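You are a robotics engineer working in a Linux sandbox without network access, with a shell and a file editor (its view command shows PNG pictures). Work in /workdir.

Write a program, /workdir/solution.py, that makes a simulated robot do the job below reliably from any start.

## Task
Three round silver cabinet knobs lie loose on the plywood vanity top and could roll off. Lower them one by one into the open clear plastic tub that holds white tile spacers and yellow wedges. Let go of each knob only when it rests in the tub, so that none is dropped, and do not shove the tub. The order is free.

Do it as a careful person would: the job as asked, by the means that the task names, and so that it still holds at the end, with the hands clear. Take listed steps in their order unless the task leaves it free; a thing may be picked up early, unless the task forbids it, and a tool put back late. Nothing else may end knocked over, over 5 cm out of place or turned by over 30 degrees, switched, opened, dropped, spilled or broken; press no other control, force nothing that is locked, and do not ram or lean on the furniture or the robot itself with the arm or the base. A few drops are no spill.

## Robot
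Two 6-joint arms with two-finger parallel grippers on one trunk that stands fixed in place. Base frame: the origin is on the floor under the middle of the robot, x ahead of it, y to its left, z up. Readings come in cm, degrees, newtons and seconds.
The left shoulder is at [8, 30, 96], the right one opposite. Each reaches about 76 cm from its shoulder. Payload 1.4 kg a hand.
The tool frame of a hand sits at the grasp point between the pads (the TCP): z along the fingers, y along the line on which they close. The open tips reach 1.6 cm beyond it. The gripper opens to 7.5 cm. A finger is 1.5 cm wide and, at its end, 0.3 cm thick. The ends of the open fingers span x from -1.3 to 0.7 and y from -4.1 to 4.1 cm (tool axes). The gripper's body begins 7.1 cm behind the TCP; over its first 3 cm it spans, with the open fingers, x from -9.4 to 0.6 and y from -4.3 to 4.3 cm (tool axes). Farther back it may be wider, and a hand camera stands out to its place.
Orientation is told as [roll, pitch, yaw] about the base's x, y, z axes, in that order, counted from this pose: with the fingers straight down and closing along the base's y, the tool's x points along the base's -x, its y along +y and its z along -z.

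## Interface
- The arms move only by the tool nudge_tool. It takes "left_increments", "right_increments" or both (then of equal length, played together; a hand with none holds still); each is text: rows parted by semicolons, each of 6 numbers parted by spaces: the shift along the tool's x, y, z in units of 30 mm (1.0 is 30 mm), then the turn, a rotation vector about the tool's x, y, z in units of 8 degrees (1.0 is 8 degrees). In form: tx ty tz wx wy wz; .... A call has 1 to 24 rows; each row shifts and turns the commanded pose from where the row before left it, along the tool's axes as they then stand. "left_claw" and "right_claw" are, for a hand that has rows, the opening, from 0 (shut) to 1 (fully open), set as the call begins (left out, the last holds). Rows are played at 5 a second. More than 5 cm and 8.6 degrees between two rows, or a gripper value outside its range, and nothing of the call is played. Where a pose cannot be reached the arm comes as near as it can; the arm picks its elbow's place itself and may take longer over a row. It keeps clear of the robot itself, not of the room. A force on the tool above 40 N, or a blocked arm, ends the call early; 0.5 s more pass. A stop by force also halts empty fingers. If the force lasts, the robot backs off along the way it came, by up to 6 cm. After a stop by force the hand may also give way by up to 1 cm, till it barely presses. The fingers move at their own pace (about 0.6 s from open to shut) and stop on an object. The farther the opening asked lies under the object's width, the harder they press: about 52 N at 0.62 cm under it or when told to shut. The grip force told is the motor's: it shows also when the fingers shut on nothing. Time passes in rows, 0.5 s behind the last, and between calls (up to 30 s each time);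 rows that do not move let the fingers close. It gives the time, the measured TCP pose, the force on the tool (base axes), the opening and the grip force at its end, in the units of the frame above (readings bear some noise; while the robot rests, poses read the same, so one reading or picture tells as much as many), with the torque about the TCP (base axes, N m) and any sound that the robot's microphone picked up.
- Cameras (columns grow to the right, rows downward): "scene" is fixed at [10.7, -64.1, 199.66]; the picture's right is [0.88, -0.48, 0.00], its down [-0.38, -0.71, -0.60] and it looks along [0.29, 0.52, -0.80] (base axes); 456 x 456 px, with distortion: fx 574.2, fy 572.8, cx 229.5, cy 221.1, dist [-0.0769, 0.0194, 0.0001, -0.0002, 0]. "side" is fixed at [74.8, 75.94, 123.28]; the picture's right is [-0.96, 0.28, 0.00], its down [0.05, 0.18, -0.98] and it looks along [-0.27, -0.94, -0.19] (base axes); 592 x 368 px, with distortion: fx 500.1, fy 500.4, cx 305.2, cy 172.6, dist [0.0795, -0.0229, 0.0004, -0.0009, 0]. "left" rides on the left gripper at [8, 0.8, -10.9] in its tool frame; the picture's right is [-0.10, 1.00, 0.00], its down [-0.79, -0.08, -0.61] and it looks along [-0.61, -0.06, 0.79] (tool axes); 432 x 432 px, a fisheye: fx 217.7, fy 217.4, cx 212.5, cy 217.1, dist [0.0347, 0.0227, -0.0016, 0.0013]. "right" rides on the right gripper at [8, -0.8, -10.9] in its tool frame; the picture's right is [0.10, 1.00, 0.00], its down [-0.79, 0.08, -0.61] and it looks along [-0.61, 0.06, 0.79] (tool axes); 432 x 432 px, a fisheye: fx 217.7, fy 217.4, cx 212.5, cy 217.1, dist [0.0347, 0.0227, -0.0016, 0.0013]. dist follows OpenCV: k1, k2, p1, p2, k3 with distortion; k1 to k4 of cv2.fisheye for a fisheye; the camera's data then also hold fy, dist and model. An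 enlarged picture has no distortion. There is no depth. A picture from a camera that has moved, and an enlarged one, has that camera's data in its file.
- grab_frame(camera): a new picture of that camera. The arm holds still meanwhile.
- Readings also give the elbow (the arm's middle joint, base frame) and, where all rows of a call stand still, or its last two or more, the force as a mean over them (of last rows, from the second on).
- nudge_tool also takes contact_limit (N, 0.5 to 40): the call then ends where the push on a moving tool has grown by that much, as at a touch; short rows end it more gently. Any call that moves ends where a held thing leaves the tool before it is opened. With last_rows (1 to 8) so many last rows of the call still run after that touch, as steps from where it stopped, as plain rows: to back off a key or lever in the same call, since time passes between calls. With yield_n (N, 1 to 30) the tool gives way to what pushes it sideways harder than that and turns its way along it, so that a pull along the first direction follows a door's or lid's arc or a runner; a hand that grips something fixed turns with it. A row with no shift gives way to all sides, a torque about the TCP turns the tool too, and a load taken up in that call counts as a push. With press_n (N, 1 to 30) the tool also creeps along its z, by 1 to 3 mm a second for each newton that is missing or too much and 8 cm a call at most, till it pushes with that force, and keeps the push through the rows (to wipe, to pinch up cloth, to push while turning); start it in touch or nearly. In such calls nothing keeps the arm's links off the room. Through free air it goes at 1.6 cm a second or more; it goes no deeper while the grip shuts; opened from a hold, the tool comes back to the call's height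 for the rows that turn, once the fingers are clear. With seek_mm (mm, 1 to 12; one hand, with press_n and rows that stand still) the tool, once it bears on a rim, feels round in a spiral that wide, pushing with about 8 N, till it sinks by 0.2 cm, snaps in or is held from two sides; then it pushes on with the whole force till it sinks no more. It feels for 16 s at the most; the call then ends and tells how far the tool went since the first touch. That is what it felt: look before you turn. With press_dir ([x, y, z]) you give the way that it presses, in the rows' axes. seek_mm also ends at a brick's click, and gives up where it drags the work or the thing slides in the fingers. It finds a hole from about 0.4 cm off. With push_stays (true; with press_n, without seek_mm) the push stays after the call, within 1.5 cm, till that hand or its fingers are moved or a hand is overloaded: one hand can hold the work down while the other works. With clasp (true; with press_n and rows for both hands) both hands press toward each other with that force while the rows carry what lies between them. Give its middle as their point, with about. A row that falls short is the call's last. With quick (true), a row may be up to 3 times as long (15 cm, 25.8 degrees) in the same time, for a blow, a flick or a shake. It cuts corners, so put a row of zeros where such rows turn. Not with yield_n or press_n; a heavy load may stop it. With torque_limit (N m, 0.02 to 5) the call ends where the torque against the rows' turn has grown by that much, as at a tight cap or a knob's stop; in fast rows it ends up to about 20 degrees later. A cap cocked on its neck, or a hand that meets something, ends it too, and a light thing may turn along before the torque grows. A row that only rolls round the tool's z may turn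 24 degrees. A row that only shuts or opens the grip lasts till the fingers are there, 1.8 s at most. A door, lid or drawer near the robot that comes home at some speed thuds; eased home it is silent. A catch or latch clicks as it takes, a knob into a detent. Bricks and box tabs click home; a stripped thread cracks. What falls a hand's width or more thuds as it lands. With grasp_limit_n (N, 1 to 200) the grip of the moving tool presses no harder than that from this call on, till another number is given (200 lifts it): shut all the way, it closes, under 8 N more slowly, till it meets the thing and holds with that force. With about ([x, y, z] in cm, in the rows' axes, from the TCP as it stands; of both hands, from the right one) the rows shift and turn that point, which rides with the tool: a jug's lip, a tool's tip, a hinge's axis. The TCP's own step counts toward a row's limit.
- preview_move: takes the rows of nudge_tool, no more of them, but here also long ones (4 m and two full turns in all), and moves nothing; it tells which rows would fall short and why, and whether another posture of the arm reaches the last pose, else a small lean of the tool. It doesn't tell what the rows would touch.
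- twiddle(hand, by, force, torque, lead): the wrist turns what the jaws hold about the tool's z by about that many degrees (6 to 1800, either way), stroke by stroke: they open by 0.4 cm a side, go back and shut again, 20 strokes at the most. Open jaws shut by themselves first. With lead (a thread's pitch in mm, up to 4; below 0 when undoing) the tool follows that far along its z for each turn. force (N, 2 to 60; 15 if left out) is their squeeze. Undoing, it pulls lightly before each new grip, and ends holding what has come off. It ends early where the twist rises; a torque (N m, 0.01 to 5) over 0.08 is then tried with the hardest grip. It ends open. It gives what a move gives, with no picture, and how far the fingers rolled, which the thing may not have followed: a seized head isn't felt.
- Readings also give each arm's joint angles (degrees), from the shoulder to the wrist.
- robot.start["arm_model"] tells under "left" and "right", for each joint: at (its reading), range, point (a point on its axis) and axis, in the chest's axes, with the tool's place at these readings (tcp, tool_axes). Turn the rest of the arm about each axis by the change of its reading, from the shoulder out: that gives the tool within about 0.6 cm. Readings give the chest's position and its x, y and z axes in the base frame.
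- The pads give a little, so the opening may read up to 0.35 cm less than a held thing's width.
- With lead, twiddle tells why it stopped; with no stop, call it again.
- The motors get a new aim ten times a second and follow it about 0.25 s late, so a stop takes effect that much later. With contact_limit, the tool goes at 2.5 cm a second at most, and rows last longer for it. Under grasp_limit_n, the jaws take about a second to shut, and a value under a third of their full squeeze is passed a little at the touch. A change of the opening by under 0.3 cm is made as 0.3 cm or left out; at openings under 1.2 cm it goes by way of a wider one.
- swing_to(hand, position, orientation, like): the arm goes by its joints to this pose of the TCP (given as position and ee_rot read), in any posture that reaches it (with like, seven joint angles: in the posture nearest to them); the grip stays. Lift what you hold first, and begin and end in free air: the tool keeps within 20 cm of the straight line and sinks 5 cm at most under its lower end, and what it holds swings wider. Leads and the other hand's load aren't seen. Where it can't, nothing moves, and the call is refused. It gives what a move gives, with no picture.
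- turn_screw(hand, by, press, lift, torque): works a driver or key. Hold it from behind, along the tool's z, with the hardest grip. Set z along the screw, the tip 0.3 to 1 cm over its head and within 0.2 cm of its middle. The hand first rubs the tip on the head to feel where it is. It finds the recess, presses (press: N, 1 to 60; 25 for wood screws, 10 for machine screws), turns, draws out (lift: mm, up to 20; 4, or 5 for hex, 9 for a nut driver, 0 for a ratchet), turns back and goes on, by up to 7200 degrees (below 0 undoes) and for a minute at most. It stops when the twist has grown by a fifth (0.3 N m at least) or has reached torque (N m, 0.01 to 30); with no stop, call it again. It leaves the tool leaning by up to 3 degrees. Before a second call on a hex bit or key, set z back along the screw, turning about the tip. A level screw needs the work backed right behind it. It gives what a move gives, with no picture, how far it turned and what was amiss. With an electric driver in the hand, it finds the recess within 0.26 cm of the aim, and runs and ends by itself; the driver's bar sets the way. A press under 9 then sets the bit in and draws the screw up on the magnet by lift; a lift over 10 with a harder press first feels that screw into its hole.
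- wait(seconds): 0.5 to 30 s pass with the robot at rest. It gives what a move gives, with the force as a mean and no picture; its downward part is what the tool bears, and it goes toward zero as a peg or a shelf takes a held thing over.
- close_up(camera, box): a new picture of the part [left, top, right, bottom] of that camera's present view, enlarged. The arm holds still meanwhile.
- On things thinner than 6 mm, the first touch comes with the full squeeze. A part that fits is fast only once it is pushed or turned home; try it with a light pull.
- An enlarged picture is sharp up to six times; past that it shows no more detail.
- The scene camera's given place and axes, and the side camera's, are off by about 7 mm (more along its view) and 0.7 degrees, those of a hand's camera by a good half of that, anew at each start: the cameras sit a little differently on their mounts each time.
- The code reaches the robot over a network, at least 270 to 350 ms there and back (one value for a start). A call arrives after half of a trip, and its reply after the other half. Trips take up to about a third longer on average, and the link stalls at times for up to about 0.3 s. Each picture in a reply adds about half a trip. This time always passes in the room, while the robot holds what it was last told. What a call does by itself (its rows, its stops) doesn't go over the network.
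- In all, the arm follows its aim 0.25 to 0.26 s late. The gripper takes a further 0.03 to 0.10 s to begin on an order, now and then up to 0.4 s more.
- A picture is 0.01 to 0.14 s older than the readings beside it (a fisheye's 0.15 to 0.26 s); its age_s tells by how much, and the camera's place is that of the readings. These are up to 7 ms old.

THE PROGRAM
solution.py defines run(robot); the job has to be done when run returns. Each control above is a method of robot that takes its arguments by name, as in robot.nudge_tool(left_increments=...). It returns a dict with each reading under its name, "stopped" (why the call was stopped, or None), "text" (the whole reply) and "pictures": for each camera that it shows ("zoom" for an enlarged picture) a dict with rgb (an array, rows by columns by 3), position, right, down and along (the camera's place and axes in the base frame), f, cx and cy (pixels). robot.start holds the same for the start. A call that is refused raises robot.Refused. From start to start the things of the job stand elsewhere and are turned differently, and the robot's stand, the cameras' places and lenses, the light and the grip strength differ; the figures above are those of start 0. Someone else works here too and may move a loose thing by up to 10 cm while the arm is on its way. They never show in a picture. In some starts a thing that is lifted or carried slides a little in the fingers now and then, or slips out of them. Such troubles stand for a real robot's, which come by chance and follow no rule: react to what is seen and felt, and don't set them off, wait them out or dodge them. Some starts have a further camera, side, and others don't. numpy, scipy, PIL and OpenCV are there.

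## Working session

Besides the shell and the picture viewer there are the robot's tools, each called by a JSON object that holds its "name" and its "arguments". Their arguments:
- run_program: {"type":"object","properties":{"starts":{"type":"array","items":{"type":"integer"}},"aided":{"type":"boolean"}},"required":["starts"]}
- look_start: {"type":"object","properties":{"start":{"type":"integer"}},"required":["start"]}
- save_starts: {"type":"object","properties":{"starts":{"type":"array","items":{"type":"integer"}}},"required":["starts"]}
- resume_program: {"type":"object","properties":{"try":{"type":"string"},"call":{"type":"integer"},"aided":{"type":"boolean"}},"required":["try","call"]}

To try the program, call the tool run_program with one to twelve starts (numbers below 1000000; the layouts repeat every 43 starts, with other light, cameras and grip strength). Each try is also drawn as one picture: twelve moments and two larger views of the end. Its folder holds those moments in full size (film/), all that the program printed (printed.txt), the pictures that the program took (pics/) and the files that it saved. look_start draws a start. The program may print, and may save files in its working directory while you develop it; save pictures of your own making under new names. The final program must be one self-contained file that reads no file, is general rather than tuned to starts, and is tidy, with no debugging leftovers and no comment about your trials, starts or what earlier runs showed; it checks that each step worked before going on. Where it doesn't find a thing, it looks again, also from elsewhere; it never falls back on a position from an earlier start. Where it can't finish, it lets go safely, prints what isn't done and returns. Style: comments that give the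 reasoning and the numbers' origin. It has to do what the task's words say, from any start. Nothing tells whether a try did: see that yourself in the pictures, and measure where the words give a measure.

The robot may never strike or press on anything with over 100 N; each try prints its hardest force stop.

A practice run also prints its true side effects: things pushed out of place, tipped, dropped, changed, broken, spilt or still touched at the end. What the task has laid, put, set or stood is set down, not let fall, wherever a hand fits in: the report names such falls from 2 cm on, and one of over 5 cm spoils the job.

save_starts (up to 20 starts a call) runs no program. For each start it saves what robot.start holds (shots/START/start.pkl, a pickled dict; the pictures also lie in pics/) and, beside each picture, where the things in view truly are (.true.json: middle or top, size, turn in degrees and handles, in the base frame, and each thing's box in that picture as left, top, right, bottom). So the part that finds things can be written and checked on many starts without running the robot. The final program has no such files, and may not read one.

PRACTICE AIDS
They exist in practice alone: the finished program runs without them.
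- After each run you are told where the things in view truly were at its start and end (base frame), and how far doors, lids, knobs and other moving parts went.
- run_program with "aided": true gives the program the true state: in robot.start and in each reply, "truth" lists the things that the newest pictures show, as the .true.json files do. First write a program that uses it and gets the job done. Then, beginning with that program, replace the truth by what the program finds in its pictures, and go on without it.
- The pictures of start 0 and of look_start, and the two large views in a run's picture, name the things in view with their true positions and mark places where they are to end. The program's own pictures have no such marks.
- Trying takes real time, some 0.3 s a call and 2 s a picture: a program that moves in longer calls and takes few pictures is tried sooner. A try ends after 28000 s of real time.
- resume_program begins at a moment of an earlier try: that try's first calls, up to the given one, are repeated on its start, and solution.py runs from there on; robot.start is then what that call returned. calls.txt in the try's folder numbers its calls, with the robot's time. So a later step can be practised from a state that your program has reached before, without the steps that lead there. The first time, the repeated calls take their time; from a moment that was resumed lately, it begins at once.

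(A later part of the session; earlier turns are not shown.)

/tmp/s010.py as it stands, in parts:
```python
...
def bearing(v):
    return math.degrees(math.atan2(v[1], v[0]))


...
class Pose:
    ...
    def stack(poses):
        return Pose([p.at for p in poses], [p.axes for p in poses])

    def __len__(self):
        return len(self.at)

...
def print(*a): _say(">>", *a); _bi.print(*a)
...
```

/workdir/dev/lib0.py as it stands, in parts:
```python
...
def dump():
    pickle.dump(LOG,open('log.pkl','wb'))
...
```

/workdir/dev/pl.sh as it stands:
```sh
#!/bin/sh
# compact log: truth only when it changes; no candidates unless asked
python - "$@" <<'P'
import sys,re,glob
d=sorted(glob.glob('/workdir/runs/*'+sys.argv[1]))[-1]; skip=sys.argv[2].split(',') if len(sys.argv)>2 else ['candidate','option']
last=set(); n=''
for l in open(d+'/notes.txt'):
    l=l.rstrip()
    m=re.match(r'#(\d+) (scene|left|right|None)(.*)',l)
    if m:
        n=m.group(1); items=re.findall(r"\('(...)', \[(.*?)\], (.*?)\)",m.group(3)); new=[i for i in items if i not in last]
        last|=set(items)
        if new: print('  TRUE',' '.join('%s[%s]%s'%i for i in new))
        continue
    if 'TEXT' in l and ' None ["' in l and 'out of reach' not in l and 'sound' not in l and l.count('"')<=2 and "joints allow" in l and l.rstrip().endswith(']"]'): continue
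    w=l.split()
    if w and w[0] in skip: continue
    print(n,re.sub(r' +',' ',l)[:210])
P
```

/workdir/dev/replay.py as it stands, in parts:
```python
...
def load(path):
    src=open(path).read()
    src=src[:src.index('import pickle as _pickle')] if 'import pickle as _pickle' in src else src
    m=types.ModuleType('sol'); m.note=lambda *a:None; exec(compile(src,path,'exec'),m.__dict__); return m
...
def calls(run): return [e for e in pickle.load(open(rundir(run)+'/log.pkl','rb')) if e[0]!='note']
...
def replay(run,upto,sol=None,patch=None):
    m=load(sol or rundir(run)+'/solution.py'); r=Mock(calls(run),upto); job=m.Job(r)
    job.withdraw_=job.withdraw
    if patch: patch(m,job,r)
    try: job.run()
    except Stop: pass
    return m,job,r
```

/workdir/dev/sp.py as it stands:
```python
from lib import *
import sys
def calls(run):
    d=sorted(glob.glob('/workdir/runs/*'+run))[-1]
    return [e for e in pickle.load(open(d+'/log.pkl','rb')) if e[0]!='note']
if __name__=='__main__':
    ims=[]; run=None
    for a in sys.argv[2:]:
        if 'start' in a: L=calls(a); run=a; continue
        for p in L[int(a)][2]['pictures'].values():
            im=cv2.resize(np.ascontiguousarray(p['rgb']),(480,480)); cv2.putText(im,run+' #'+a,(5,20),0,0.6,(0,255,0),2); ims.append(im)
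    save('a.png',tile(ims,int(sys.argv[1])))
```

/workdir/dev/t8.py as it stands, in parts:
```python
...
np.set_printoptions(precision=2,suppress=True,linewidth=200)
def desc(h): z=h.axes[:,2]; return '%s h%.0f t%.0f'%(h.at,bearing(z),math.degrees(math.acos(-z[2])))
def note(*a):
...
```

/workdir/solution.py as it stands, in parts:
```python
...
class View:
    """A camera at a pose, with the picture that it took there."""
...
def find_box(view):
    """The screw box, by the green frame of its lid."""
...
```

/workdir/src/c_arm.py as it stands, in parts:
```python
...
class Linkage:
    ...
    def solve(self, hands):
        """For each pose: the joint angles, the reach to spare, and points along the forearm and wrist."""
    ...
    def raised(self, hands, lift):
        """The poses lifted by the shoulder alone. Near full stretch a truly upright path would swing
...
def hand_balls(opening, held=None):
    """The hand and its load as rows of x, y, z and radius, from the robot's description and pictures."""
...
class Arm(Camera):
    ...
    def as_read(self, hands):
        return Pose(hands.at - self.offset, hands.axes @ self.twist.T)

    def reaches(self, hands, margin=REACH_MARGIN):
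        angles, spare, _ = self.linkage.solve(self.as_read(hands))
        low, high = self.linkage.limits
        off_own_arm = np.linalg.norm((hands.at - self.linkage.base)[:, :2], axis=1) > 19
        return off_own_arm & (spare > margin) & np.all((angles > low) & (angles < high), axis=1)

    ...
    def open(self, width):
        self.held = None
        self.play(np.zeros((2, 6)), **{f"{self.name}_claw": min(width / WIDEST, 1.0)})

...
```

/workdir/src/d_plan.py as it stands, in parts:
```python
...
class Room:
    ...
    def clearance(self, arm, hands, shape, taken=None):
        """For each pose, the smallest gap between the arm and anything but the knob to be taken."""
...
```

```bash
cd /workdir; cat runs/021_start14/printed.txt; dev/pl.sh 021_start14 lower,look,stayed,box,learnt,drop | cut -c1-170 | awk 'NR>60' | head -230
```

```text
Setback: a knob slipped out of the fingers.
Setback: a knob slipped out of the fingers.
Setback: the knob is not where it was.
Setback: a knob slipped out of the fingers.
Setback: the knob is not where it was.
Setback: the knob is not where it was.
Setback: the right arm has no clear way.
Setback: the right arm has no clear way.
Setback: the right arm has no clear way.
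Setback: the right arm has no clear way.
Setback: the right arm has no clear way.
2 of 3 knobs were set down in the tub.
Not done: a knob is neither set down nor on the vanity. If it slipped, it may lie in the tub.
95  held [-0.32 0.01 -0.03] 0.22 0.40 3.04
95  ways <[48.42 0.41 89.6 ] yaw0 ax[0. 0.]> [('left', None, -inf), ('right', None, 2.1)]
95  ways <[55.93 8.69 89.6 ] yaw0 ax[0. 0.]> [('left', None, -inf), ('right', None, 2.1)]
95  via right <[ 47.2 7.03 102.58] h42 t40.5>
95 #96 TEXT 140.5 stopped in row 6 (right hand): the held thing left the tool; the commanded pose is now the measured one ['heard: thud', 'stopped in row 6 (right hand): 
95 >> Setback: a knob slipped out of the fingers.
95  via right <[ 18.01 -50.77 96.1 ] h-60 t5.0>
  TRUE cab[46.3, 15.1, 90.7]109
101  tub scene <[ 63.1 -16.18 89.6 ] yaw-5 ax[ 0. -0.]> 0.47
102  candidate scene <[48.42 0.41 89.6 ] yaw0 ax[0. 0.]> 0.65
103  candidate scene <[55.93 8.69 89.6 ] yaw0 ax[0. 0.]> 0.61
104  candidate scene <[46.74 13.32 91.22] h107 t69.4> 0.38
104  ways <[48.42 0.41 89.6 ] yaw0 ax[0. 0.]> [('left', None, -inf), ('right', None, 2.1)]
104  ways <[55.93 8.69 89.6 ] yaw0 ax[0. 0.]> [('left', None, -inf), ('right', None, 2.1)]
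104  ways <[46.74 13.32 91.22] h107 t69.4> [('left', None, -inf), ('right', None, 0.69)]
104  task <[48.42 0.41 89.6 ] yaw0 ax[0. 0.]> right None [ 2.25 -0. 3.21] 0 60.89
104  task <[55.93 8.69 89.6 ] yaw0 ax[0. 0.]> right None [0. 3.2 2.93] 0 59.83
104  task <[46.74 13.32 91.22] h107 t69.4> right None [-0.75 -2.4 3.07] 0 57.31
104  pick right <[48.36 0.37 89.6 ] h36 t40.0> 2.50
104  via right <[44.63 -2.31 96.09] h36 t46.8>
104  via right <[48.69 0.61 95.6 ] h36 t46.8>
109  sight right <[48.43 0.18 89.6 ] yaw0 ax[ 0.1 -0. ]> 0.55 <[48.87 0.65 95.97] h35 t47.4>
110  sight right <[48.4 0.41 89.62] yaw0 ax[ 0. -0.]> 0.57 <[48.84 0.88 95.98] h35 t47.4>
110  pick right <[48.35 0.36 89.6 ] h36 t40.0> 2.50
112  sight right <[48.53 0.29 89.57] yaw0 ax[-0. 0.1]> 0.59 <[48.5 0.62 93.33] h35 t44.4>
114  sight right <[48.52 0.31 89.55] yaw0 ax[0.1 0.2]> 0.50 <[48.38 0.44 91.45] h35 t42.2>
118  sight right <[48.49 0.51 89.53] yaw0 ax[-0.3 0. ]> 0.48 <[48.39 0.26 89.68] h35 t40.1>
118  rim [-0.33 0.15 -0.04] [-0.04 -0.21 0.15] [ 0.25 0.03 -0.37]
118  shut 2.96
118  shut 2.85
  TRUE cab[48.5, 1.3, 92.0]1
123  held [-0.34 0.02 -0.06] 0.75 0.35 2.85
123  ways <[55.93 8.69 89.6 ] yaw0 ax[0. 0.]> [('left', None, -inf), ('right', None, 2.1)]
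123  ways <[46.74 13.32 91.22] h107 t69.4> [('left', None, -inf), ('right', None, 0.95)]
123  via right <[ 48.72 0.37 102.55] h36 t41.1>
123  via right <[ 65.03 -16.38 100.55] h-4 t46.9>
  TRUE cab[64.3, -14.6, 101.8]8
127  held [-0.31 -0.01 -0.09] 0.23 0.36 2.85
128  tub sight <[ 63.25 -16.42 89.55] yaw-7 ax[ 2.1 -0.8]> 0.47 <[ 63.1 -16.18 89.6 ] yaw-5 ax[ 0. -0.]> <[ 64.82 -15.92 100.76] h-3 t47.2> 1.50
128  ways <[55.93 8.69 89.6 ] yaw0 ax[0. 0.]> [('left', None, -inf), ('right', None, 2.06)]
128  ways <[46.74 13.32 91.22] h107 t69.4> [('left', None, -inf), ('right', None, 0.65)]
128  via right <[ 65.2 -15.64 100.6 ] h-4 t49.8>
  TRUE cab[65.0, -14.7, 101.7]9
131  tub sight <[ 63.03 -16.19 89.68] yaw-7 ax[ 0.8 -0.1]> 0.47 <[ 63.1 -16.18 89.6 ] yaw-7 ax[ 0. -0.]> <[ 65.01 -15.71 100.77] h-4 t49.5> 0.09
  TRUE cab[65.4, -15.8, 99.2]6
135  tub sight <[ 63.14 -15.92 89.42] yaw-5 ax[-0.6 -0.6]> 0.46 <[ 63.1 -16.18 89.6 ] yaw-7 ax[ 0. -0.]> <[ 65.29 -16.42 98.12] h-5 t47.4> 0.00
  TRUE cab[65.3, -15.7, 96.1]3
139  tub sight <[ 63. -16.08 89.6 ] yaw-5 ax[ 0.1 -0.2]> 0.41 <[ 63.1 -16.18 89.6 ] yaw-5 ax[ 0. -0.]> <[ 65.19 -16.44 95.22] h-6 t44.6> 0.00
140  held [ 0.05 -0.02 -0.45] 18.44 0.38 2.85
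  TRUE cab[65.5, -15.4, 93.9]7
154  stowed <[ 65.08 -16.32 92.91] yaw-43 ax[14.5 -0.8]> <[ 65.85 -16.47 92.95] yaw0 ax[-6.5 1.1]> 0.60
155  via right <[ 49.8 -19.96 116.13] h-4 t50.7>
155  via right <[ 18.01 -50.77 96.1 ] h-60 t5.0>
161  tub scene <[ 63.13 -16.19 89.6 ] yaw-4 ax[ 0. -0.]> 0.35
162  candidate scene <[55.93 8.69 89.6 ] yaw0 ax[0. 0.]> 0.61
163  candidate scene <[46.74 13.32 91.22] h107 t69.4> 0.38
163  ways <[55.93 8.69 89.6 ] yaw0 ax[0. 0.]> [('left', None, -inf), ('right', None, 0.89)]
163  ways <[46.74 13.32 91.22] h107 t69.4> [('left', None, -inf), ('right', None, 0.65)]
163  task <[55.93 8.69 89.6 ] yaw0 ax[0. 0.]> right None [-0.75 -1.6 3.07] 0 57.54
163  task <[46.74 13.32 91.22] h107 t69.4> right None [0. 2.4 2.88] 0 59.56
163  pick right <[46.62 13.59 90.08] h84 t42.5> 1.18
163  via right <[46.85 13.79 96.08] h80 t47.0>
167  sight right <[46.67 14.16 91.73] h106 t69.4> 0.47 <[47.07 13.49 96.23] h79 t47.1>
168  sight right <[46.61 13.1 90.95] h107 t69.5> 0.50 <[47.12 12.65 95.72] h79 t47.1>
168  pick right <[46.5 13.46 90.08] h84 t45.0> 1.16
172  sight right <[46.37 12.94 91.34] h107 t69.1> 0.49 <[46.49 13.75 92.44] h82 t46.6>
174  sight right <[46.41 12.82 91.23] h107 t68.9> 0.50 <[46.33 13.53 91.61] h82 t45.8>
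177  sight right <[46.49 12.87 91.12] h108 t68.9> 0.52 <[46.24 13.18 90.28] h84 t45.0>
177  rim [-0.53 -0.13 -0.46] [-0.13 -0.03 0.3 ] [ 0.18 -0.24 -0.6 ]
177  shut 2.85
177  shut 2.81
  TRUE cab[46.0, 14.9, 90.7]110
181  held [-0.41 -0.03 -0.69] 0.41 0.44 2.81
181  ways <[55.93 8.69 89.6 ] yaw0 ax[0. 0.]> [('left', None, -inf), ('right', None, 0.75)]
181  via right <[ 46.09 12.99 101.34] h78 t52.9>
181 #182 TEXT 276.5 stopped in row 5 (right hand): the held thing left the tool; the commanded pose is now the measured one ['stopped in row 5 (right hand): the held thin
181 >> Setback: a knob slipped out of the fingers.
181  via right <[ 18.01 -50.77 96.1 ] h-60 t5.0>
  TRUE cab[45.0, 18.9, 90.7]109
187  tub scene <[ 63.1 -16.18 89.6 ] yaw-5 ax[ 0. -0.]> 0.36
188  candidate scene <[55.93 8.69 89.6 ] yaw0 ax[0. 0.]> 0.61
189  candidate scene <[44.69 19.43 91.22] h-75 t69.4> 0.41
189  ways <[55.93 8.69 89.6 ] yaw0 ax[0. 0.]> [('left', None, -inf), ('right', None, 0.75)]
189  ways <[44.69 19.43 91.22] h-75 t69.4> [('left', None, -inf), ('right', None, 0.04), ('left', 4, 0.53), ('right', 0, -inf)]
189  task <[55.93 8.69 89.6 ] yaw0 ax[0. 0.]> right None [ 0.75 -3.2 3.05] 0 58.52
189  task <[44.69 19.43 91.22] h-75 t69.4> left 4 [-0.75 1.6 2.98] 0 71.93
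189  pick left <[44.48 19.07 90.08] h0 t15.0> -0.21
189  via left <[44.93 18.95 96.08] h-6 t23.8>
192  sight left <[44.6 19.29 90.86] h-71 t71.4> 0.52 <[44.68 19.1 96.18] h-6 t24.3>
193  sight left <[44.65 19.41 91.19] h-71 t71.3> 0.50 <[44.71 19.23 96.55] h-6 t24.3>
193  pick left <[44.48 19.05 90.08] h0 t15.0> -0.15
195  sight left <[44.71 19.45 91.14] h-70 t71.3> 0.54 <[44.76 18.82 93.54] h-4 t20.5>
197  sight left <[44.77 19.47 91.19] h-70 t71.1> 0.50 <[44.55 18.88 91.49] h-1 t17.4>
200  sight left <[44.84 19.66 91.22] h-70 t70.9> 0.51 <[44.74 19.13 90.11] h1 t15.7>
200  rim [-0.48 0.18 -0.87] [ 0.07 -0.17 0.04] [ 0.03 0.2 -0.17]
  TRUE cab[44.9, 17.0, 90.7]109
208  sight left <[44.26 17.45 91.47] h-70 t68.4> 0.28 <[44.68 15.53 90.45] h2 t16.1>
208 >> Setback: the knob is not where it was.
208  via left <[18.01 50.79 96.1 ] h60 t5.0>
213  tub scene <[ 63.11 -16.18 89.6 ] yaw-4 ax[ 0. -0.]> 0.37
214  candidate scene <[55.93 8.69 89.6 ] yaw0 ax[0. 0.]> 0.62
215  candidate scene <[44.91 17.56 91.22] h-85 t69.4> 0.43
215  ways <[55.93 8.69 89.6 ] yaw0 ax[0. 0.]> [('left', None, -inf), ('right', None, 0.75)]
215  ways <[44.91 17.56 91.22] h-85 t69.4> [('left', None, -inf), ('right', None, 0.71)]
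215  task <[55.93 8.69 89.6 ] yaw0 ax[0. 0.]> right None [-0.75 -1.6 3.07] 0 57.54
215  task <[44.91 17.56 91.22] h-85 t69.4> right None [0. 2.4 2.88] 1 59.56
215  pick right <[55.93 8.69 89.6 ] h38 t45.0> 2.00
215  via right <[43.55 -0.9 96.15] h38 t50.6>
215  via right <[56.2 8.9 95.6] h38 t50.6>
220  sight right <[55.88 8.11 89.86] yaw-0 ax[-1.9 -0.5]> 0.60 <[56.15 8.8 96.18] h37 t51.1>
221  sight right <[55.89 8.66 89.64] yaw-0 ax[-0.6 -0.1]> 0.58 <[56.38 9.42 95.91] h38 t49.7>
221  pick right <[55.79 8.6 89.6 ] h38 t40.0> 2.50
224  sight right <[55.94 8.73 89.53] yaw0 ax[-0.2 0.1]> 0.60 <[55.89 8.95 93.39] h38 t43.6>
226  sight right <[56.04 8.58 89.61] yaw0 ax[-0.1 0. ]> 0.58 <[56. 8.79 91.7 ] h38 t42.3>
229  sight right <[56.16 8.66 89.52] yaw0 ax[-0.2 -0.1]> 0.49 <[56.02 8.61 89.69] h38 t40.3>
229  rim [-0.26 -0.05 -0.08] [-0.09 -0.01 0.17] [-0.03 -0.36 -0.85]
229  shut 3.04
229  shut 3.00
  TRUE cab[55.7, 9.3, 91.7]0
235  held [-0.26 -0. -0.14] 0.50 0.37 3.00
235  ways <[44.91 17.56 91.22] h-85 t69.4> [('left', None, -inf), ('right', None, 1.1)]
235  via right <[ 55.82 8.42 102.72] h38 t51.6>
235  via right <[ 61.82 -18.5 100.72] h-3 t40.1>
  TRUE cab[61.4, -16.9, 102.5]3
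238  held [-0.26 0. -0.14] 0.35 0.36 3.00
239  tub sight <[ 63.17 -16.59 89.12] yaw-6 ax[ 2.8 -0.6]> 0.43 <[ 63.1 -16.18 89.6 ] yaw-5 ax[ 0. -0.]> <[ 61.79 -18.27 101.1 ] h-2 t40.6> 1.50
239  ways <[44.91 17.56 91.22] h-85 t69.4> [('left', None, -inf), ('right', None, 0.78)]
239  via right <[ 61.81 -18.49 100.67] h-3 t41.6>
  TRUE cab[61.8, -17.8, 101.9]3
241  tub sight <[ 63.25 -16.2 89.48] yaw-6 ax[ 0.3 -0.2]> 0.48 <[ 63.1 -16.18 89.6 ] yaw-6 ax[ 0. -0.]> <[ 61.7 -18.7 100.89] h-3 t41.8> 0.13
  TRUE cab[62.1, -17.8, 99.5]4
249  tub sight <[ 63.1 -16.15 89.62] yaw-5 ax[-0.3 -0. ]> 0.47 <[ 63.1 -16.18 89.6 ] yaw-6 ax[ 0. -0.]> <[ 61.81 -18.6 98.59] h-4 t39.1> 0.00
  TRUE cab[62.3, -17.7, 97.3]5
251  tub sight <[ 63.09 -16.16 89.51] yaw-5 ax[-0.2 -0.2]> 0.42 <[ 63.1 -16.18 89.6 ] yaw-5 ax[ 0. -0.]> <[ 62.01 -18.56 96.35] h-5 t37.2> 0.00
252  held [-0.28 0. -0.11] 0.12 0.33 3.00
  TRUE cab[62.5, -17.7, 93.6]7
264  stowed <[ 62.32 -18.51 92.62] yaw-44 ax[ 5.9 -0.8]> <[ 62.48 -18.64 92.73] yaw0 ax[ 2.2 -0.8]> 0.53
265  via right <[ 60.62 -18.98 109.5 ] h-1 t50.6>
265  via right <[ 46.38 -21.81 115.5 ] h-3 t41.5>
265  via right <[ 18.01 -50.77 96.1 ] h-60 t5.0>
272  tub scene <[ 63.11 -16.18 89.6 ] yaw-4 ax[ 0. -0.]> 0.36
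273  candidate scene <[44.91 17.56 91.22] h-85 t69.4> 0.43
273  ways <[44.91 17.56 91.22] h-85 t69.4> [('left', None, -inf), ('right', None, 0.76)]
273  task <[44.91 17.56 91.22] h-85 t69.4> right None [-0.75 1.6 2.98] 1 58.58
273  pick right <[44.95 17.18 90.08] h81 t45.0> 1.59
273  via right <[ 28.23 -35.94 96.1 ] h-15 t5.0>
273  via right <[45.15 17.4 96.08] h78 t49.8>
278  sight right <[44.2 18.28 91.8 ] h-86 t70.0> 0.57 <[45.44 17.25 96.58] h77 t50.4>
279  sight right <[44.92 17.48 91.26] h-86 t70.0> 0.58 <[46.16 16.55 96. ] h77 t50.4>
279  pick right <[44.95 17.11 90.08] h81 t45.0> 1.61
281  sight right <[44.8 17.4 91.25] h-86 t69.8> 0.59 <[44.99 17.19 93.89] h79 t48.5>
283  sight right <[44.76 17.36 91.23] h-86 t69.8> 0.57 <[44.97 17.09 92.12] h79 t46.9>
287  sight right <[44.68 17.39 91.17] h-86 t69.9> 0.63 <[44.8 17.07 90.17] h81 t45.1>
287  rim [-0.56 0.09 -0.66] [0.1 0.05 0.13] [-0.28 -0.03 -0.98]
287  shut 2.81
287  shut 2.77
  TRUE cab[44.9, 16.8, 90.7]109
291  held [-0.8 -0. -0.93] 0.42 0.35 2.77
291  via right <[ 44.82 16.97 100.71] h76 t53.7>
291 #292 TEXT 452.3 stopped in row 6 (right hand): the held thing left the tool; the commanded pose is now the measured one ['stopped in row 6 (right hand): the held thin
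291 >> Setback: a knob slipped out of the fingers.
291  via right <[ 28.23 -35.94 96.1 ] h-15 t5.0>
291  via right <[ 18.01 -50.77 96.1 ] h-60 t5.0>
  TRUE cab[51.2, 13.5, 90.7]109
298  tub scene <[ 63.14 -16.17 89.6 ] yaw-4 ax[ 0. -0.]> 0.33
299  candidate scene <[ 78.47 -11.77 89.6 ] yaw-0 ax[ 0. -0.]> 0.07
300  candidate scene <[ 77.66 -19.04 91.22] h-40 t69.4> 0.11
301  candidate scene <[ 52.8 -43.51 91.22] h-180 t69.4> 0.09
302  candidate scene <[51.95 11.88 91.22] h126 t69.4> 0.42
302  ways <[51.95 11.88 91.22] h126 t69.4> [('left', None, -inf), ('right', None, -0.81), ('left', 6, 0.26), ('right', 1, -inf)]
302  task <[51.95 11.88 91.22] h126 t69.4> left 6 [-0.75 1.6 2.98] 0 71.93
302  pick left <[51.44 12.26 90.08] h-15 t20.0> 0.73
302  via left <[51.79 12.12 96.08] h-17 t27.3>
305  sight left <[51.86 11.88 91.38] h128 t70.6> 0.55 <[51.72 12.36 96.59] h-15 t28.7>
306  sight left <[51.95 11.91 91.26] h128 t70.6> 0.56 <[51.84 12.37 96.43] h-15 t28.7>
306  pick left <[51.43 12.29 90.08] h-15 t20.0> 0.81
308  sight left <[52.01 11.94 91.19] h129 t70.8> 0.52 <[51.67 12.15 93.51] h-15 t25.2>
310  sight left <[52.08 12.03 91.23] h129 t70.8> 0.52 <[51.64 12.22 91.5 ] h-14 t22.2>
313  sight left <[52.16 12.15 91.2 ] h129 t70.9> 0.57 <[51.53 12.36 90.05] h-14 t20.9>
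313  rim [-0.69 0.19 -0.82] [-0.1 -0.17 -0.01] [-0.2 0.01 -0.35]
  TRUE cab[50.6, 10.7, 90.7]109
321  sight left <[52.62 8.75 90.5 ] h132 t68.2> 0.28 <[50.55 8.88 90.29] h-14 t21.4>
321 >> Setback: the knob is not where it was.
321  via left <[18.01 50.79 96.1 ] h60 t5.0>
327  tub scene <[ 63.1 -16.17 89.6 ] yaw-5 ax[ 0. -0.]> 0.36
328  candidate scene <[ 78.47 -11.76 89.6 ] yaw-0 ax[ 0. -0.]> 0.06
329  candidate scene <[51.58 9.29 91.22] h140 t69.4> 0.44
329  ways <[51.58 9.29 91.22] h140 t69.4> [('left', None, -inf), ('right', None, -0.25), ('left', 5, 0.59), ('right', 1, -inf)]
329  task <[51.58 9.29 91.22] h140 t69.4> left 5 [-0.75 1.6 2.98] 0 71.93
329  pick left <[50.99 9.53 90.08] h0 t35.0> 0.71
329  via left <[51.32 9.35 96.08] h-4 t41.5>
332  sight left <[51.56 9.18 91.49] h142 t70.7> 0.59 <[50.85 9.35 96.36] h-4 t42.5>
333  sight left <[51.6 9.3 91.22] h142 t70.7> 0.59 <[50.9 9.47 96.09] h-4 t42.5>
333  pick left <[51. 9.53 90.08] h0 t35.0> 0.79
340  sight left <[51.7 9.41 91.27] h143 t70.7> 0.60 <[51.03 9.51 93.02] h-2 t38.9>
342  sight left <[51.75 9.53 91.1 ] h143 t70.8> 0.61 <[51.22 9.51 92.41] h-2 t38.5>
344  sight left <[51.81 9.63 91.16] h143 t70.7> 0.61 <[51.14 9.67 90.03] h0 t36.0>
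344  rim [-0.88 0.2 -0.58] [-0.07 -0.2 0.01] [0.22 0. 0.05]
  TRUE cab[50.6, 7.7, 90.7]109
352  sight left <[51.76 6.42 91.3 ] h147 t70.7> 0.56 <[51.21 5.95 90.37] h-0 t36.5>
355  sight left <[51.89 6.72 91.3 ] h148 t70.9> 0.57 <[51.09 6.42 90.4 ] h0 t36.5>
357  sight left <[51.97 6.71 91.2 ] h148 t70.8> 0.64 <[51.27 6.88 90.19] h-0 t36.2>
357  rim [-0.81 0.04 -0.47] [-0.07 -0.04 0.14] [ 0.1 -0.05 0.78]
  TRUE cab[49.8, 5.5, 90.7]109
363  sight left <[52.72 4.29 90.68] h146 t71.3> 0.22 <[51.34 3.16 90.5 ] h-0 t36.8>
363 >> Setback: the knob is not where it was.
363  via left <[18.01 50.79 96.1 ] h60 t5.0>
  TRUE cab[49.7, 5.5, 90.7]109
369  tub scene <[ 63.11 -16.17 89.6 ] yaw-5 ax[ 0. -0.]> 0.36
370  candidate scene <[ 78.47 -11.77 89.6 ] yaw-0 ax[ 0. -0.]> 0.06
371  candidate scene <[ 77.68 -19.03 91.22] h-40 t69.4> 0.12
372  candidate scene <[49.58 4.94 91.22] h-60 t69.4> 0.24
373  candidate scene <[ 52.8 -43.53 91.22] h-180 t69.4> 0.09
374  candidate scene <[ 73.35 -34.81 89.6 ] yaw-0 ax[ 0. -0.]> 0.11
375  candidate scene <[ 38.27 -43.68 89.6 ] yaw-0 ax[ 0. -0.]> 0.02
376  candidate scene <[ 78.07 -28.5 89.6 ] yaw-0 ax[ 0. -0.]> 0.01
377  candidate scene <[ 78.53 -41.51 89.6 ] yaw0 ax[0. 0.]> 0.19
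378  candidate scene <[71.81 -7.28 91.22] h-121 t69.4> 0.10
379  candidate scene <[ 51.73 -40.18 91.22] h180 t69.4> 0.04
379  via left <[ 38.64 14.8 117.6 ] h-25 t40.0>
382  candidate left <[52.84 2.34 91.22] h118 t69.4> 0.26
383  candidate left <[ 84.18 -13.18 91.22] h-2 t69.4> 0.10
384  candidate left <[77.41 32.92 91.22] h20 t69.4> 0.07
385  candidate left <[84.6 26.48 91.22] h-0 t69.4> 0.12
386  candidate left <[64.07 18.65 89.6 ] yaw-0 ax[ 0. -0.]> 0.07
387  candidate left <[ 53.75 -43.68 89.6 ] yaw-0 ax[ 0. -0.]> 0.15
388  candidate left <[77.8 46.39 91.22] h40 t69.4> 0.05
389  candidate left <[ 37.24 -36.57 91.22] h-178 t69.4> 0.02
390  candidate left <[64.97 -1.77 91.22] h-100 t69.4> 0.14
391  candidate left <[73.44 53.25 89.6 ] yaw-0 ax[ 0. -0.]> 0.02
```

```bash
cd /workdir/dev; cat > a3.py <<'P'
from replay import *
run=sys.argv[1]; L=calls(run)
for a,b in zip(sys.argv[2::2],sys.argv[3::2]):
  for n in range(int(a),int(b)+1):
    e=L[n]; r=e[2]
    if e[0]=='nudge_tool':
        s='left' if 'left_increments' in e[1] else 'right'
        print(n,r['clock'],len(e[1][s+'_increments'].split(';')),r[s+'_position'],r[s+'_ee_rot'],'w',r[s+'_gripper_width'],'g',r[s+'_gripper_force'],r[s+'_force'],(r['stopped'] or '')[:40],[t['centre']+[t['tilt']] for t in r.get('truth',[]) if 'knob' in t['name']])
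    else: print(n,e[0])
  print()
P
python a3.py 021_start14 92 97 177 183 287 293; python sp.py 3 021_start14 177 181 287 291 208 321
```

```text
92 130.3 3 [46.36, 8.45, 92.3] [1.6, -43.1, 40.8] w 3.04 g 33.9 [-0.6, -0.7, 1.1]  [[55.8, 9.4, 90.9, 0], [48.2, 1.2, 90.8, 0], [47.1, 8.2, 90.9, 0]]
93 131.7 3 [46.2, 8.33, 92.71] [1.6, -43.3, 40.6] w 3.04 g 34.1 [2.7, 3.3, -1.3]  [[55.8, 9.4, 90.9, 0], [48.2, 1.2, 90.8, 0], [47.0, 8.1, 91.1, 0]]
94 133.0 2 [46.27, 8.3, 93.26] [1.7, -43.7, 40.6] w 3.04 g 34.4 [3.2, 3.2, -1.9]  [[55.8, 9.4, 90.9, 0], [48.2, 1.2, 90.8, 0], [47.0, 8.1, 91.7, 0]]
95 close_up
96 140.5 6 [46.57, 8.43, 106.87] [1.9, -45.7, 40.3] w 0.0 g 38.2 [-0.1, 0.5, 1.6] stopped in row 6 (right hand): the held  [[55.8, 9.4, 90.9, 0], [48.2, 1.2, 90.8, 0], [46.3, 15.1, 90.7, 109]]
97 144.1 14 [31.85, -21.4, 102.84] [11.0, -26.0, -16.1] w 0.0 g 38.7 [3.3, 2.1, 4.0]  [[55.8, 9.4, 90.9, 0], [48.2, 1.2, 90.8, 0], [46.3, 15.1, 90.7, 109]]

177 close_up
178 267.4 3 [46.18, 14.69, 92.74] [2.8, -45.9, 81.9] w 2.85 g 12.2 [-1.1, -0.3, 1.3]  [[55.8, 9.4, 90.9, 0], [65.5, -15.4, 93.9, 7], [46.2, 15.1, 90.7, 109]]
179 268.9 3 [46.18, 14.69, 92.74] [2.8, -45.9, 81.9] w 2.81 g 34.3 [-2.9, -1.0, 0.2]  [[55.8, 9.4, 90.9, 0], [65.5, -15.4, 93.9, 7], [46.2, 15.1, 90.7, 109]]
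180 270.4 3 [46.01, 14.49, 92.88] [3.1, -45.4, 81.7] w 2.81 g 34.2 [1.0, 1.5, -2.5]  [[55.8, 9.4, 90.9, 0], [65.5, -15.4, 93.9, 7], [46.0, 14.9, 90.7, 110]]
181 close_up
182 276.5 6 [46.01, 14.59, 100.87] [-5.5, -51.2, 88.3] w 0.0 g 7.9 [1.2, 1.5, 1.2] stopped in row 5 (right hand): the held  [[55.8, 9.4, 90.9, 0], [65.5, -15.4, 93.9, 7], [45.0, 18.9, 90.7, 109]]
183 281.1 19 [32.04, -16.99, 99.86] [18.5, -29.6, 3.5] w 0.0 g 8.0 [2.4, 2.1, 1.0]  [[55.8, 9.4, 90.9, 0], [65.5, -15.4, 93.9, 7], [45.0, 18.9, 90.7, 109]]

287 close_up
288 443.1 3 [44.46, 18.16, 92.5] [2.5, -46.1, 78.7] w 2.81 g 12.2 [3.6, 3.6, 3.1]  [[62.5, -17.7, 93.6, 7], [65.5, -15.4, 93.9, 7], [45.1, 17.0, 90.7, 110]]
289 444.6 3 [44.43, 18.12, 92.47] [2.6, -46.0, 78.6] w 2.77 g 32.5 [-4.7, -5.2, 0.8]  [[62.5, -17.7, 93.6, 7], [65.5, -15.4, 93.9, 7], [45.1, 17.0, 90.7, 110]]
290 446.1 3 [44.3, 17.92, 92.59] [2.5, -45.9, 78.6] w 2.77 g 32.7 [3.4, 3.1, -0.7]  [[62.5, -17.7, 93.6, 7], [65.5, -15.4, 93.9, 7], [44.9, 16.8, 90.7, 109]]
291 close_up
292 452.3 6 [44.33, 17.72, 103.84] [-7.6, -54.5, 86.2] w 0.0 g 1.6 [-5.5, -5.3, -2.6] stopped in row 6 (right hand): the held  [[62.5, -17.7, 93.6, 7], [65.5, -15.4, 93.9, 7], [51.2, 13.5, 90.7, 109]]
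293 456.0 14 [35.96, -8.72, 100.86] [11.1, -30.6, 25.6] w 0.0 g 1.6 [4.6, 2.7, 2.8]  [[62.5, -17.7, 93.6, 7], [65.5, -15.4, 93.9, 7], [51.2, 13.5, 90.7, 109]]
```

View /workdir/v/a.png

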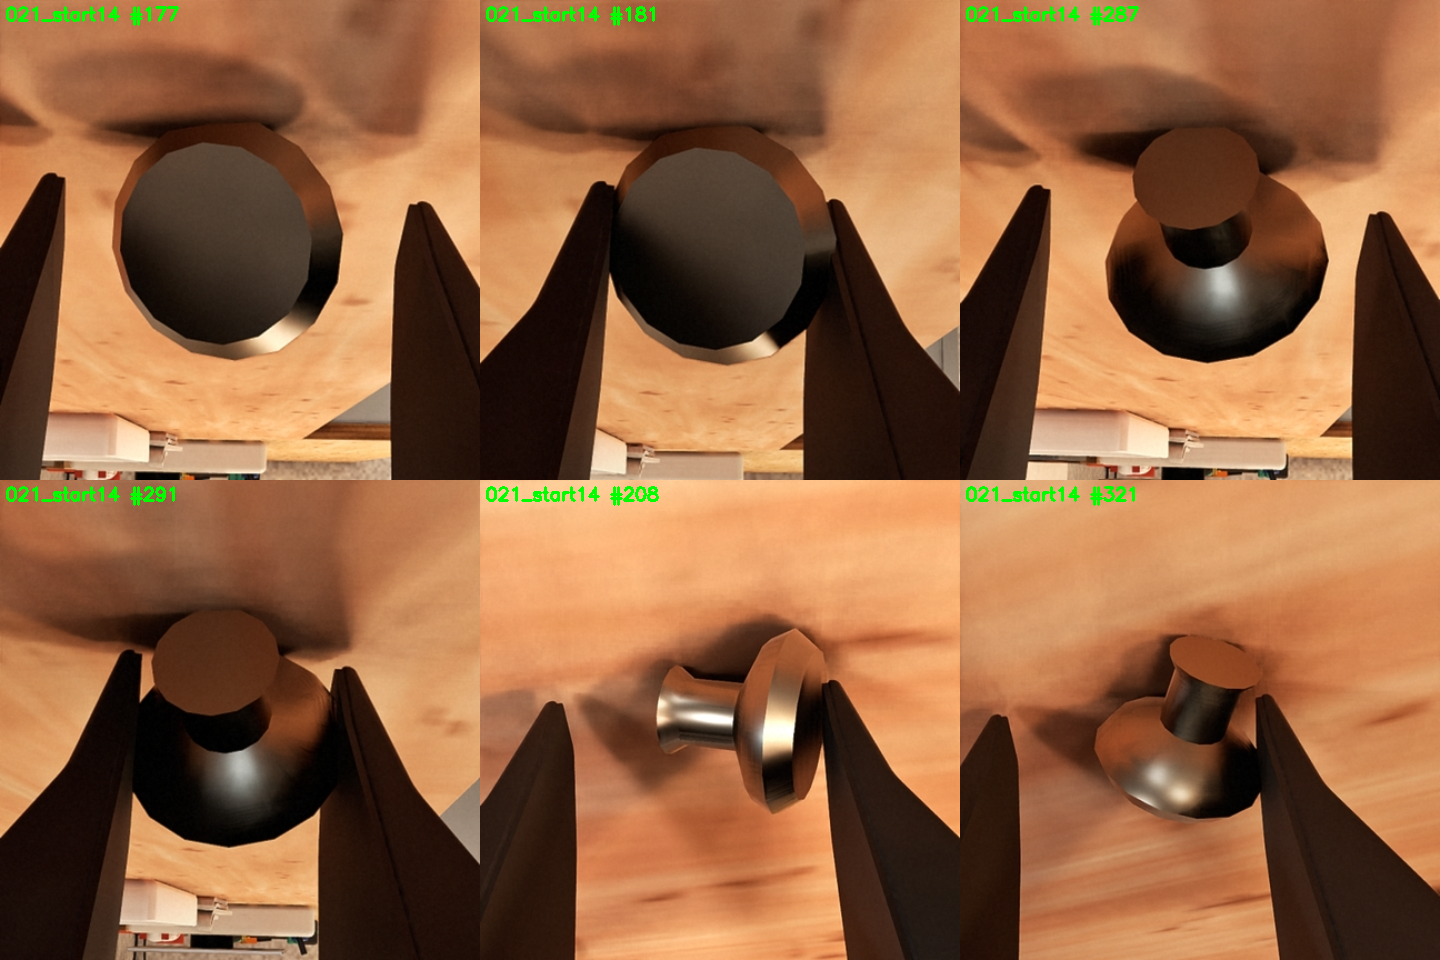

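```bash
cd /workdir; for d in runs/01[5-9]* runs/02[01]*; do echo "$d shuts=$(grep -c ' shut ' $d/notes.txt) slips=$(grep -c 'slipped out' $d/notes.txt) slides=$(awk '/^    held/{ if ($(NF-2)>5) n++ } END{print n+0}' $d/notes.txt) :: $(sort $d/printed.txt | uniq -c | tr -s ' ' | tr '\n' ';' | cut -c1-230)"; done; dev/pl.sh 021_start14 lower,look,stayed,box,learnt,drop,candidate | cut -c1-170 | tail -22; dev/pl.sh 021_start19 lower,look,stayed,box,learnt,candidate | cut -c1-170 | grep -B8 -A4 "no clear"
```

```text
runs/015_start13 shuts=6 slips=0 slides=0 ::  1 3 of 3 knobs were set down in the tub.; 1 Setback: the knob may have been moved.;
runs/015_start19 shuts=6 slips=0 slides=0 ::  1 3 of 3 knobs were set down in the tub.;
runs/015_start2 shuts=6 slips=0 slides=0 ::  1 3 of 3 knobs were set down in the tub.; 1 Setback: the tub is not seen where it was.;
runs/015_start6 shuts=6 slips=0 slides=0 ::  1 3 of 3 knobs were set down in the tub.;
runs/016_start2 shuts=0 slips=0 slides=0 :: 
runs/017_start2 shuts=0 slips=0 slides=0 :: 
runs/018_start0 shuts=6 slips=0 slides=0 ::  1 3 of 3 knobs were set down in the tub.; 1 Setback: the knob may have been moved.;
runs/018_start16 shuts=6 slips=0 slides=0 ::  1 3 of 3 knobs were set down in the tub.;
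runs/018_start3 shuts=6 slips=0 slides=0 ::  1 3 of 3 knobs were set down in the tub.;
runs/018_start5 shuts=6 slips=0 slides=0 ::  1 3 of 3 knobs were set down in the tub.; 1 Setback: the knob is not where it was.; 1 Setback: the right arm has no clear way.;
runs/019_start0 shuts=0 slips=0 slides=0 :: 
runs/020_start0 shuts=6 slips=0 slides=0 ::  1 3 of 3 knobs were set down in the tub.;
runs/020_start14 shuts=6 slips=0 slides=0 ::  1 3 of 3 knobs were set down in the tub.; 3 Setback: the knob is not where it was.;
runs/020_start16 shuts=6 slips=0 slides=0 ::  1 3 of 3 knobs were set down in the tub.;
runs/020_start7 shuts=6 slips=0 slides=0 ::  1 3 of 3 knobs were set down in the tub.;
runs/021_start0 shuts=6 slips=1 slides=0 ::  1 2 of 3 knobs were set down in the tub.; 1 Not done: a knob is neither set down nor on the vanity. If it slipped, it may lie in the tub.; 1 Setback: a knob slipped out of the fingers.; 1 Setback: the knob may have been moved.;
runs/021_start14 shuts=10 slips=3 slides=1 ::  1 2 of 3 knobs were set down in the tub.; 1 Not done: a knob is neither set down nor on the vanity. If it slipped, it may lie in the tub.; 3 Setback: a knob slipped out of the fingers.; 3 Setback: the knob is not where it was.; 5
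runs/021_start16 shuts=6 slips=0 slides=0 ::  1 3 of 3 knobs were set down in the tub.; 1 Setback: the knob is not where it was.;
runs/021_start19 shuts=6 slips=0 slides=0 ::  1 3 of 3 knobs were set down in the tub.; 1 Setback: the knob is not where it was.; 2 Setback: the left arm has no clear way.;
runs/021_start6 shuts=10 slips=2 slides=1 ::  1 3 of 3 knobs were set down in the tub.; 2 Setback: a knob slipped out of the fingers.;
runs/021_start9 shuts=6 slips=0 slides=0 ::  1 3 of 3 knobs were set down in the tub.;
369  tub scene <[ 63.11 -16.17 89.6 ] yaw-5 ax[ 0. -0.]> 0.36
379  via left <[ 38.64 14.8 117.6 ] h-25 t40.0>
391  via left <[18.01 50.79 96.1 ] h60 t5.0>
391 >> Setback: the right arm has no clear way.
395  tub scene <[ 63.11 -16.18 89.6 ] yaw-4 ax[ 0. -0.]> 0.35
405  via left <[ 38.64 14.8 117.6 ] h-25 t40.0>
418  via left <[18.01 50.79 96.1 ] h60 t5.0>
418 >> Setback: the right arm has no clear way.
422  tub scene <[ 63.14 -16.17 89.6 ] yaw-4 ax[ 0. -0.]> 0.34
432  via left <[ 38.64 14.8 117.6 ] h-25 t40.0>
444  via left <[18.01 50.79 96.1 ] h60 t5.0>
444 >> Setback: the right arm has no clear way.
448  tub scene <[ 63.29 -16.21 89.6 ] yaw-2 ax[ 0. -0.]> 0.26
458  via left <[ 38.64 14.8 117.6 ] h-25 t40.0>
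470  via left <[18.01 50.79 96.1 ] h60 t5.0>
470 >> Setback: the right arm has no clear way.
474  tub scene <[ 63.17 -16.18 89.6 ] yaw-4 ax[ 0. -0.]> 0.33
484  via left <[ 38.64 14.8 117.6 ] h-25 t40.0>
496  via left <[18.01 50.79 96.1 ] h60 t5.0>
496 >> Setback: the right arm has no clear way.
496 >> 2 of 3 knobs were set down in the tub.
496 >> Not done: a knob is neither set down nor on the vanity. If it slipped, it may lie in the tub.
156  sight left <[63.74 10.6 89.62] yaw0 ax[-0.1 0.3]> 0.50 <[63.87 10.46 91.35] h-70 t48.3>
161  sight left <[63.79 10.52 89.56] yaw0 ax[ 0.2 -0.1]> 0.47 <[63.85 10.69 89.7 ] h-72 t47.2>
161  rim [-0.29 -0.11 -0.08] [0.05 0.2 0.14] [ 0.07 0.2 -0.58]
161  shut 3.07
161  shut 3.04
  TRUE cab[62.8, 11.8, 92.1]0
165  held [-0.29 -0. -0.07] 0.63 0.35 3.04
165  drop [-0.75 -0. 2.87] <[64.92 0.5 92.63] h-7 t47.5> <[ 64.85 0.54 100.56] h-9 t54.1> 0.35
165 >> Setback: the left arm has no clear way.
165  via left <[64.03 10.7 94.08] h-70 t49.5>
  TRUE cab[62.9, 11.8, 95.7]4
169  tub scene <[66.04 -0.26 89.6 ] yaw-90 ax[ 0. -0.]> 0.19
169  drop [2.25 4. 3.24] <[69.11 -2.56 93.3 ] h-7 t64.0> <[ 69.01 -2.5 100.86] h-8 t69.7> -0.68
169 >> Setback: the left arm has no clear way.
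169  via left <[64.03 10.7 94.08] h-70 t49.5>
  TRUE cab[62.9, 12.1, 94.5]3
174  tub scene <[66.02 -0.31 89.6 ] yaw-90 ax[ 0. -0.]> 0.15
174  drop [-1.5 -0. 3.07] <[64.96 1.23 92.85] h3 t50.5> <[ 64.89 1.27 100.58] h0 t56.4> -0.05
```

```bash
cd /workdir/dev; cat > a4.py <<'P'
from replay import *
def patch(m,job,r):
    pr=m.plan_route
    def wrap(arm,room,goal):
        try: return pr(arm,room,goal)
        except m.Setback:
            print('FAIL at',r.n,arm.name); P=m.Pose
            f=lambda p:'%s h%.0f t%.0f'%(p.at,m.bearing(p.axes[:,2]),np.degrees(np.arccos(-p.axes[2,2])))
            shape=m.hand_balls(arm.width,arm.held)
            ends=P.stack([arm.hand,goal]); print(f(arm.hand),'->',f(goal),room.clearance(arm,ends,shape),arm.linkage.solve(arm.as_read(ends))[:2],arm.linkage.limits)
            for e in (0,1):
                ups=arm.linkage.raised(ends[[e]*10],np.arange(10)*2.); print(' up',room.clearance(arm,ups,shape),arm.reaches(ups))
            pickle.dump((m.__dict__.keys().__len__(),),open('/tmp/x.pkl','wb'))
            print(' tub',room.tub.at,m.bearing(room.tub.axes[:,0]),'box',room.box.at)
            raise
    m.plan_route=wrap
replay('021_start19',172,patch=patch)
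replay('021_start14',394,patch=patch)
replay('018_start5',400,patch=patch)
P
python a4.py
```

```text
Setback: the knob is not where it was.
FAIL at 165 left
[63.86 10.73 91.08] h-72 t48 -> [ 56.96   1.83 100.56] h-9 t54 [0.6  2.28] (array([[  8.61,  68.96,  16.74,  64.9 ,  47.16, -53.77],
       [ 33.43,  29.04,  73.7 ,  23.74, 110.97,  15.48]]), array([0.02, 6.89])) [[-144.  -84.    6.  -84.    6. -114.]
 [ 169.  114.  171.   84.  174.  114.]]
 up [ 0.6   1.89  1.88  1.91  2.66  4.06  5.74  7.55  9.43 11.35] [False False False False False False False False False False]
 up [ 2.28  4.28  6.29  8.31 10.33 12.36 14.4  16.46 18.53 20.62] [ True  True  True  True  True  True  True  True  True  True]
 tub [65.05 -0.27 89.6 ] -90.50209647874479 box [ 54.5  -21.75  89.6 ]
Setback: the left arm has no clear way.
FAIL at 169 left
[63.86 10.65 94.82] h-70 t51 -> [ 61.09  -1.35 100.86] h-8 t70 [1.84 3.62] (array([[  8.38,  63.35,  20.85,  62.92,  45.97, -54.04],
       [ 35.89,  33.08,  79.7 ,  -2.33, 117.25,  10.16]]), array([0.1, 8.3])) [[-144.  -84.    6.  -84.    6. -114.]
 [ 169.  114.  171.   84.  174.  114.]]
 up [ 1.84  1.85  2.48  3.82  5.48  7.29  9.16 11.08 13.01 14.97] [False False False False False False False False False False]
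 up [ 3.62  5.24  7.    8.84 10.73 12.55 13.78 15.1  16.5  17.97] [ True  True  True  True  True  True  True  True  True  True]
 tub [65.05 -0.27 89.6 ] -90.50209647874479 box [ 54.5  -21.75  89.6 ]
Setback: the left arm has no clear way.
Setback: a knob slipped out of the fingers.
Setback: a knob slipped out of the fingers.
Setback: the knob is not where it was.
Setback: a knob slipped out of the fingers.
Setback: the knob is not where it was.
Setback: the knob is not where it was.
FAIL at 392 right
[ 17.78 -50.61  96.19] h-60 t5 -> [ 38.64 -14.78 117.6 ] h25 t40 [15.3  13.97] (array([[-60.  ,  -6.68, 108.17,  71.89,  88.91,   0.99],
       [ 27.6 ,  11.4 ,  42.28,  85.15,  90.61,   3.32]]), array([16.55,  1.59])) [[-144.  -84.    6.  -84.    6. -114.]
 [ 169.  114.  171.   84.  174.  114.]]
 up [15.3  17.32 19.25 20.17 20.97 21.64 22.15 22.49 22.58 22.31] [ True  True  True  True  True  True  True False False False]
 up [13.97 15.84 17.88 20.11 22.53 25.18 28.12 31.49 35.59 35.14] [False False False False False False False False False False]
 tub [ 63.1  -16.18  89.6 ] -5.29094877411038 box [ 49.25 -26.5   89.6 ]
Setback: the right arm has no clear way.
Setback: the knob is not where it was.
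FAIL at 132 right
[50.13 -1.4  90.89] h4 t41 -> [ 63.76   5.75 100.95] h58 t61 [0.36 1.17] (array([[ 38.28,  30.92,  84.4 ,  32.1 , 111.68,  28.66],
       [ 26.76,  53.95,  35.  ,  35.87,  65.21, -22.51]]), array([9.5 , 0.88])) [[-144.  -84.    6.  -84.    6. -114.]
 [ 169.  114.  171.   84.  174.  114.]]
 up [0.36 1.65 1.6  1.63 2.12 2.26 2.58 2.89 3.44 4.44] [ True  True  True  True  True  True  True  True  True  True]
 up [1.17 1.01 0.81 0.55 0.24 0.6  1.8  3.27 4.83 6.43] [ True  True  True  True  True  True  True  True  True  True]
 tub [62.48  2.66 89.6 ] 157.40631692409747 box [ 49.5  -13.75  89.6 ]
Setback: the right arm has no clear way.
3 of 3 knobs were set down in the tub.
```

```bash
cd /workdir/dev; cat ed.py; python - <<'P'
from replay import *
import json
names={}
for f in glob.glob('/workdir/shots/*/pics/*.true.json')+glob.glob('/workdir/shots/*/*.true.json'):
    for t in json.load(open(f)): names.setdefault(t['name'],[]).append(t)
for n,ts in names.items():
    c=np.array([t['centre'] for t in ts]); print(n,len(ts),c.min(0),c.max(0),ts[0].get('size'),ts[0].get('foot_top_z'))
P
cat > a5.py <<'P'
from replay import *
import json
m=load('/workdir/solution.py')
# box bias against level, with the camera corrected by the true knobs and tub
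from scipy.optimize import least_squares
rows=[]
for d in sorted(glob.glob('/workdir/runs/0*')):
    if int(d.split('/')[-1][:3])<10 or not os.path.exists(d+'/log.pkl'): continue
    L=pickle.load(open(d+'/log.pkl','rb')); C=[e for e in L if e[0]!='note']
    tb=[t for e in C for t in (e[2].get('truth') or []) if t['name']=='screw box']
    z=[e for e in C if e[0]=='close_up' and e[1]['camera']=='scene']
    if not tb or len(z)<5: continue
    s=d.split('_')[-1]
    if s in [r[0] for r in rows]: continue
    tk=np.array([t['centre'][:2] for t in (z[0][2].get('truth') or []) if 'knob' in t['name']])
    cand=[e[2][1][0][:2] for e in L if e[0]=='note' and e[1]=='candidate' and e[2][0]=='scene' and e[2][2]>0.3][:3]
    if len(tk)<2: continue
    v=m.View(z[0][2]['pictures']['zoom'])
    box,q=m.find_box(v); lid=box.at+17.0*m.UP
    errs=[(np.linalg.norm(k-tb[0]['centre'][:2]),c-k) for c in cand for k in [tk[np.linalg.norm(tk-c,axis=1).argmin()]]]
    errs.sort(key=lambda e:e[0]); diff=box.at[:2]-tb[0]['centre'][:2]-errs[0][1]
    ray=lid-v.pose.at; rows.append((s,diff,ray[:2]/-ray[2],errs[0][0]))
for dz in (0,.3,.5,.6,.7,.9):
    e=np.array([r[1]-dz*r[2] for r in rows if r[3]<30]); print(dz,np.linalg.norm(e,axis=1).round(2),np.sqrt((e**2).sum(1).mean()).round(2),e.mean(0))
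P
python a5.py
```

```text
def sub(p,old,new):
    p='/workdir/src/'+p; s=open(p).read(); assert s.count(old)==1,(p,old,s.count(old)); open(p,'w').write(s.replace(old,new))
def between(p,a,b,new):
    p='/workdir/src/'+p; s=open(p).read(); assert s.count(a)==1,(a,s.count(a)); i=s.index(a); j=s.index(b,i) if b else len(s); open(p,'w').write(s[:i]+new+s[j:])
A,B,C,D,E='a_head.py','b_vision.py','c_arm.py','d_plan.py','e_job.py'
0 [0.33 0.21 0.77 0.97 0.74 0.48 0.32 0.37 0.67 1.14 0.38 1.21] 0.71 [ 0.08 -0.42]
0.3 [0.07 0.25 0.49 0.62 0.41 0.26 0.14 0.43 0.36 0.72 0.24 0.73] 0.44 [ 0.03 -0.26]
0.5 [0.17 0.5  0.31 0.38 0.19 0.17 0.1  0.5  0.15 0.44 0.3  0.41] 0.33 [-0.01 -0.15]
0.6 [0.26 0.62 0.21 0.27 0.09 0.16 0.13 0.54 0.07 0.3  0.37 0.26] 0.32 [-0.03 -0.1 ]
0.7 [0.36 0.75 0.12 0.16 0.07 0.19 0.18 0.58 0.09 0.17 0.44 0.12] 0.34 [-0.05 -0.05]
0.9 [0.54 1.01 0.08 0.14 0.28 0.31 0.3  0.67 0.28 0.16 0.61 0.25] 0.46 [-0.09  0.06]Traceback (most recent call last):
  File "<stdin>", line 5, in <module>
TypeError: string indices must be integers, not 'str'
```

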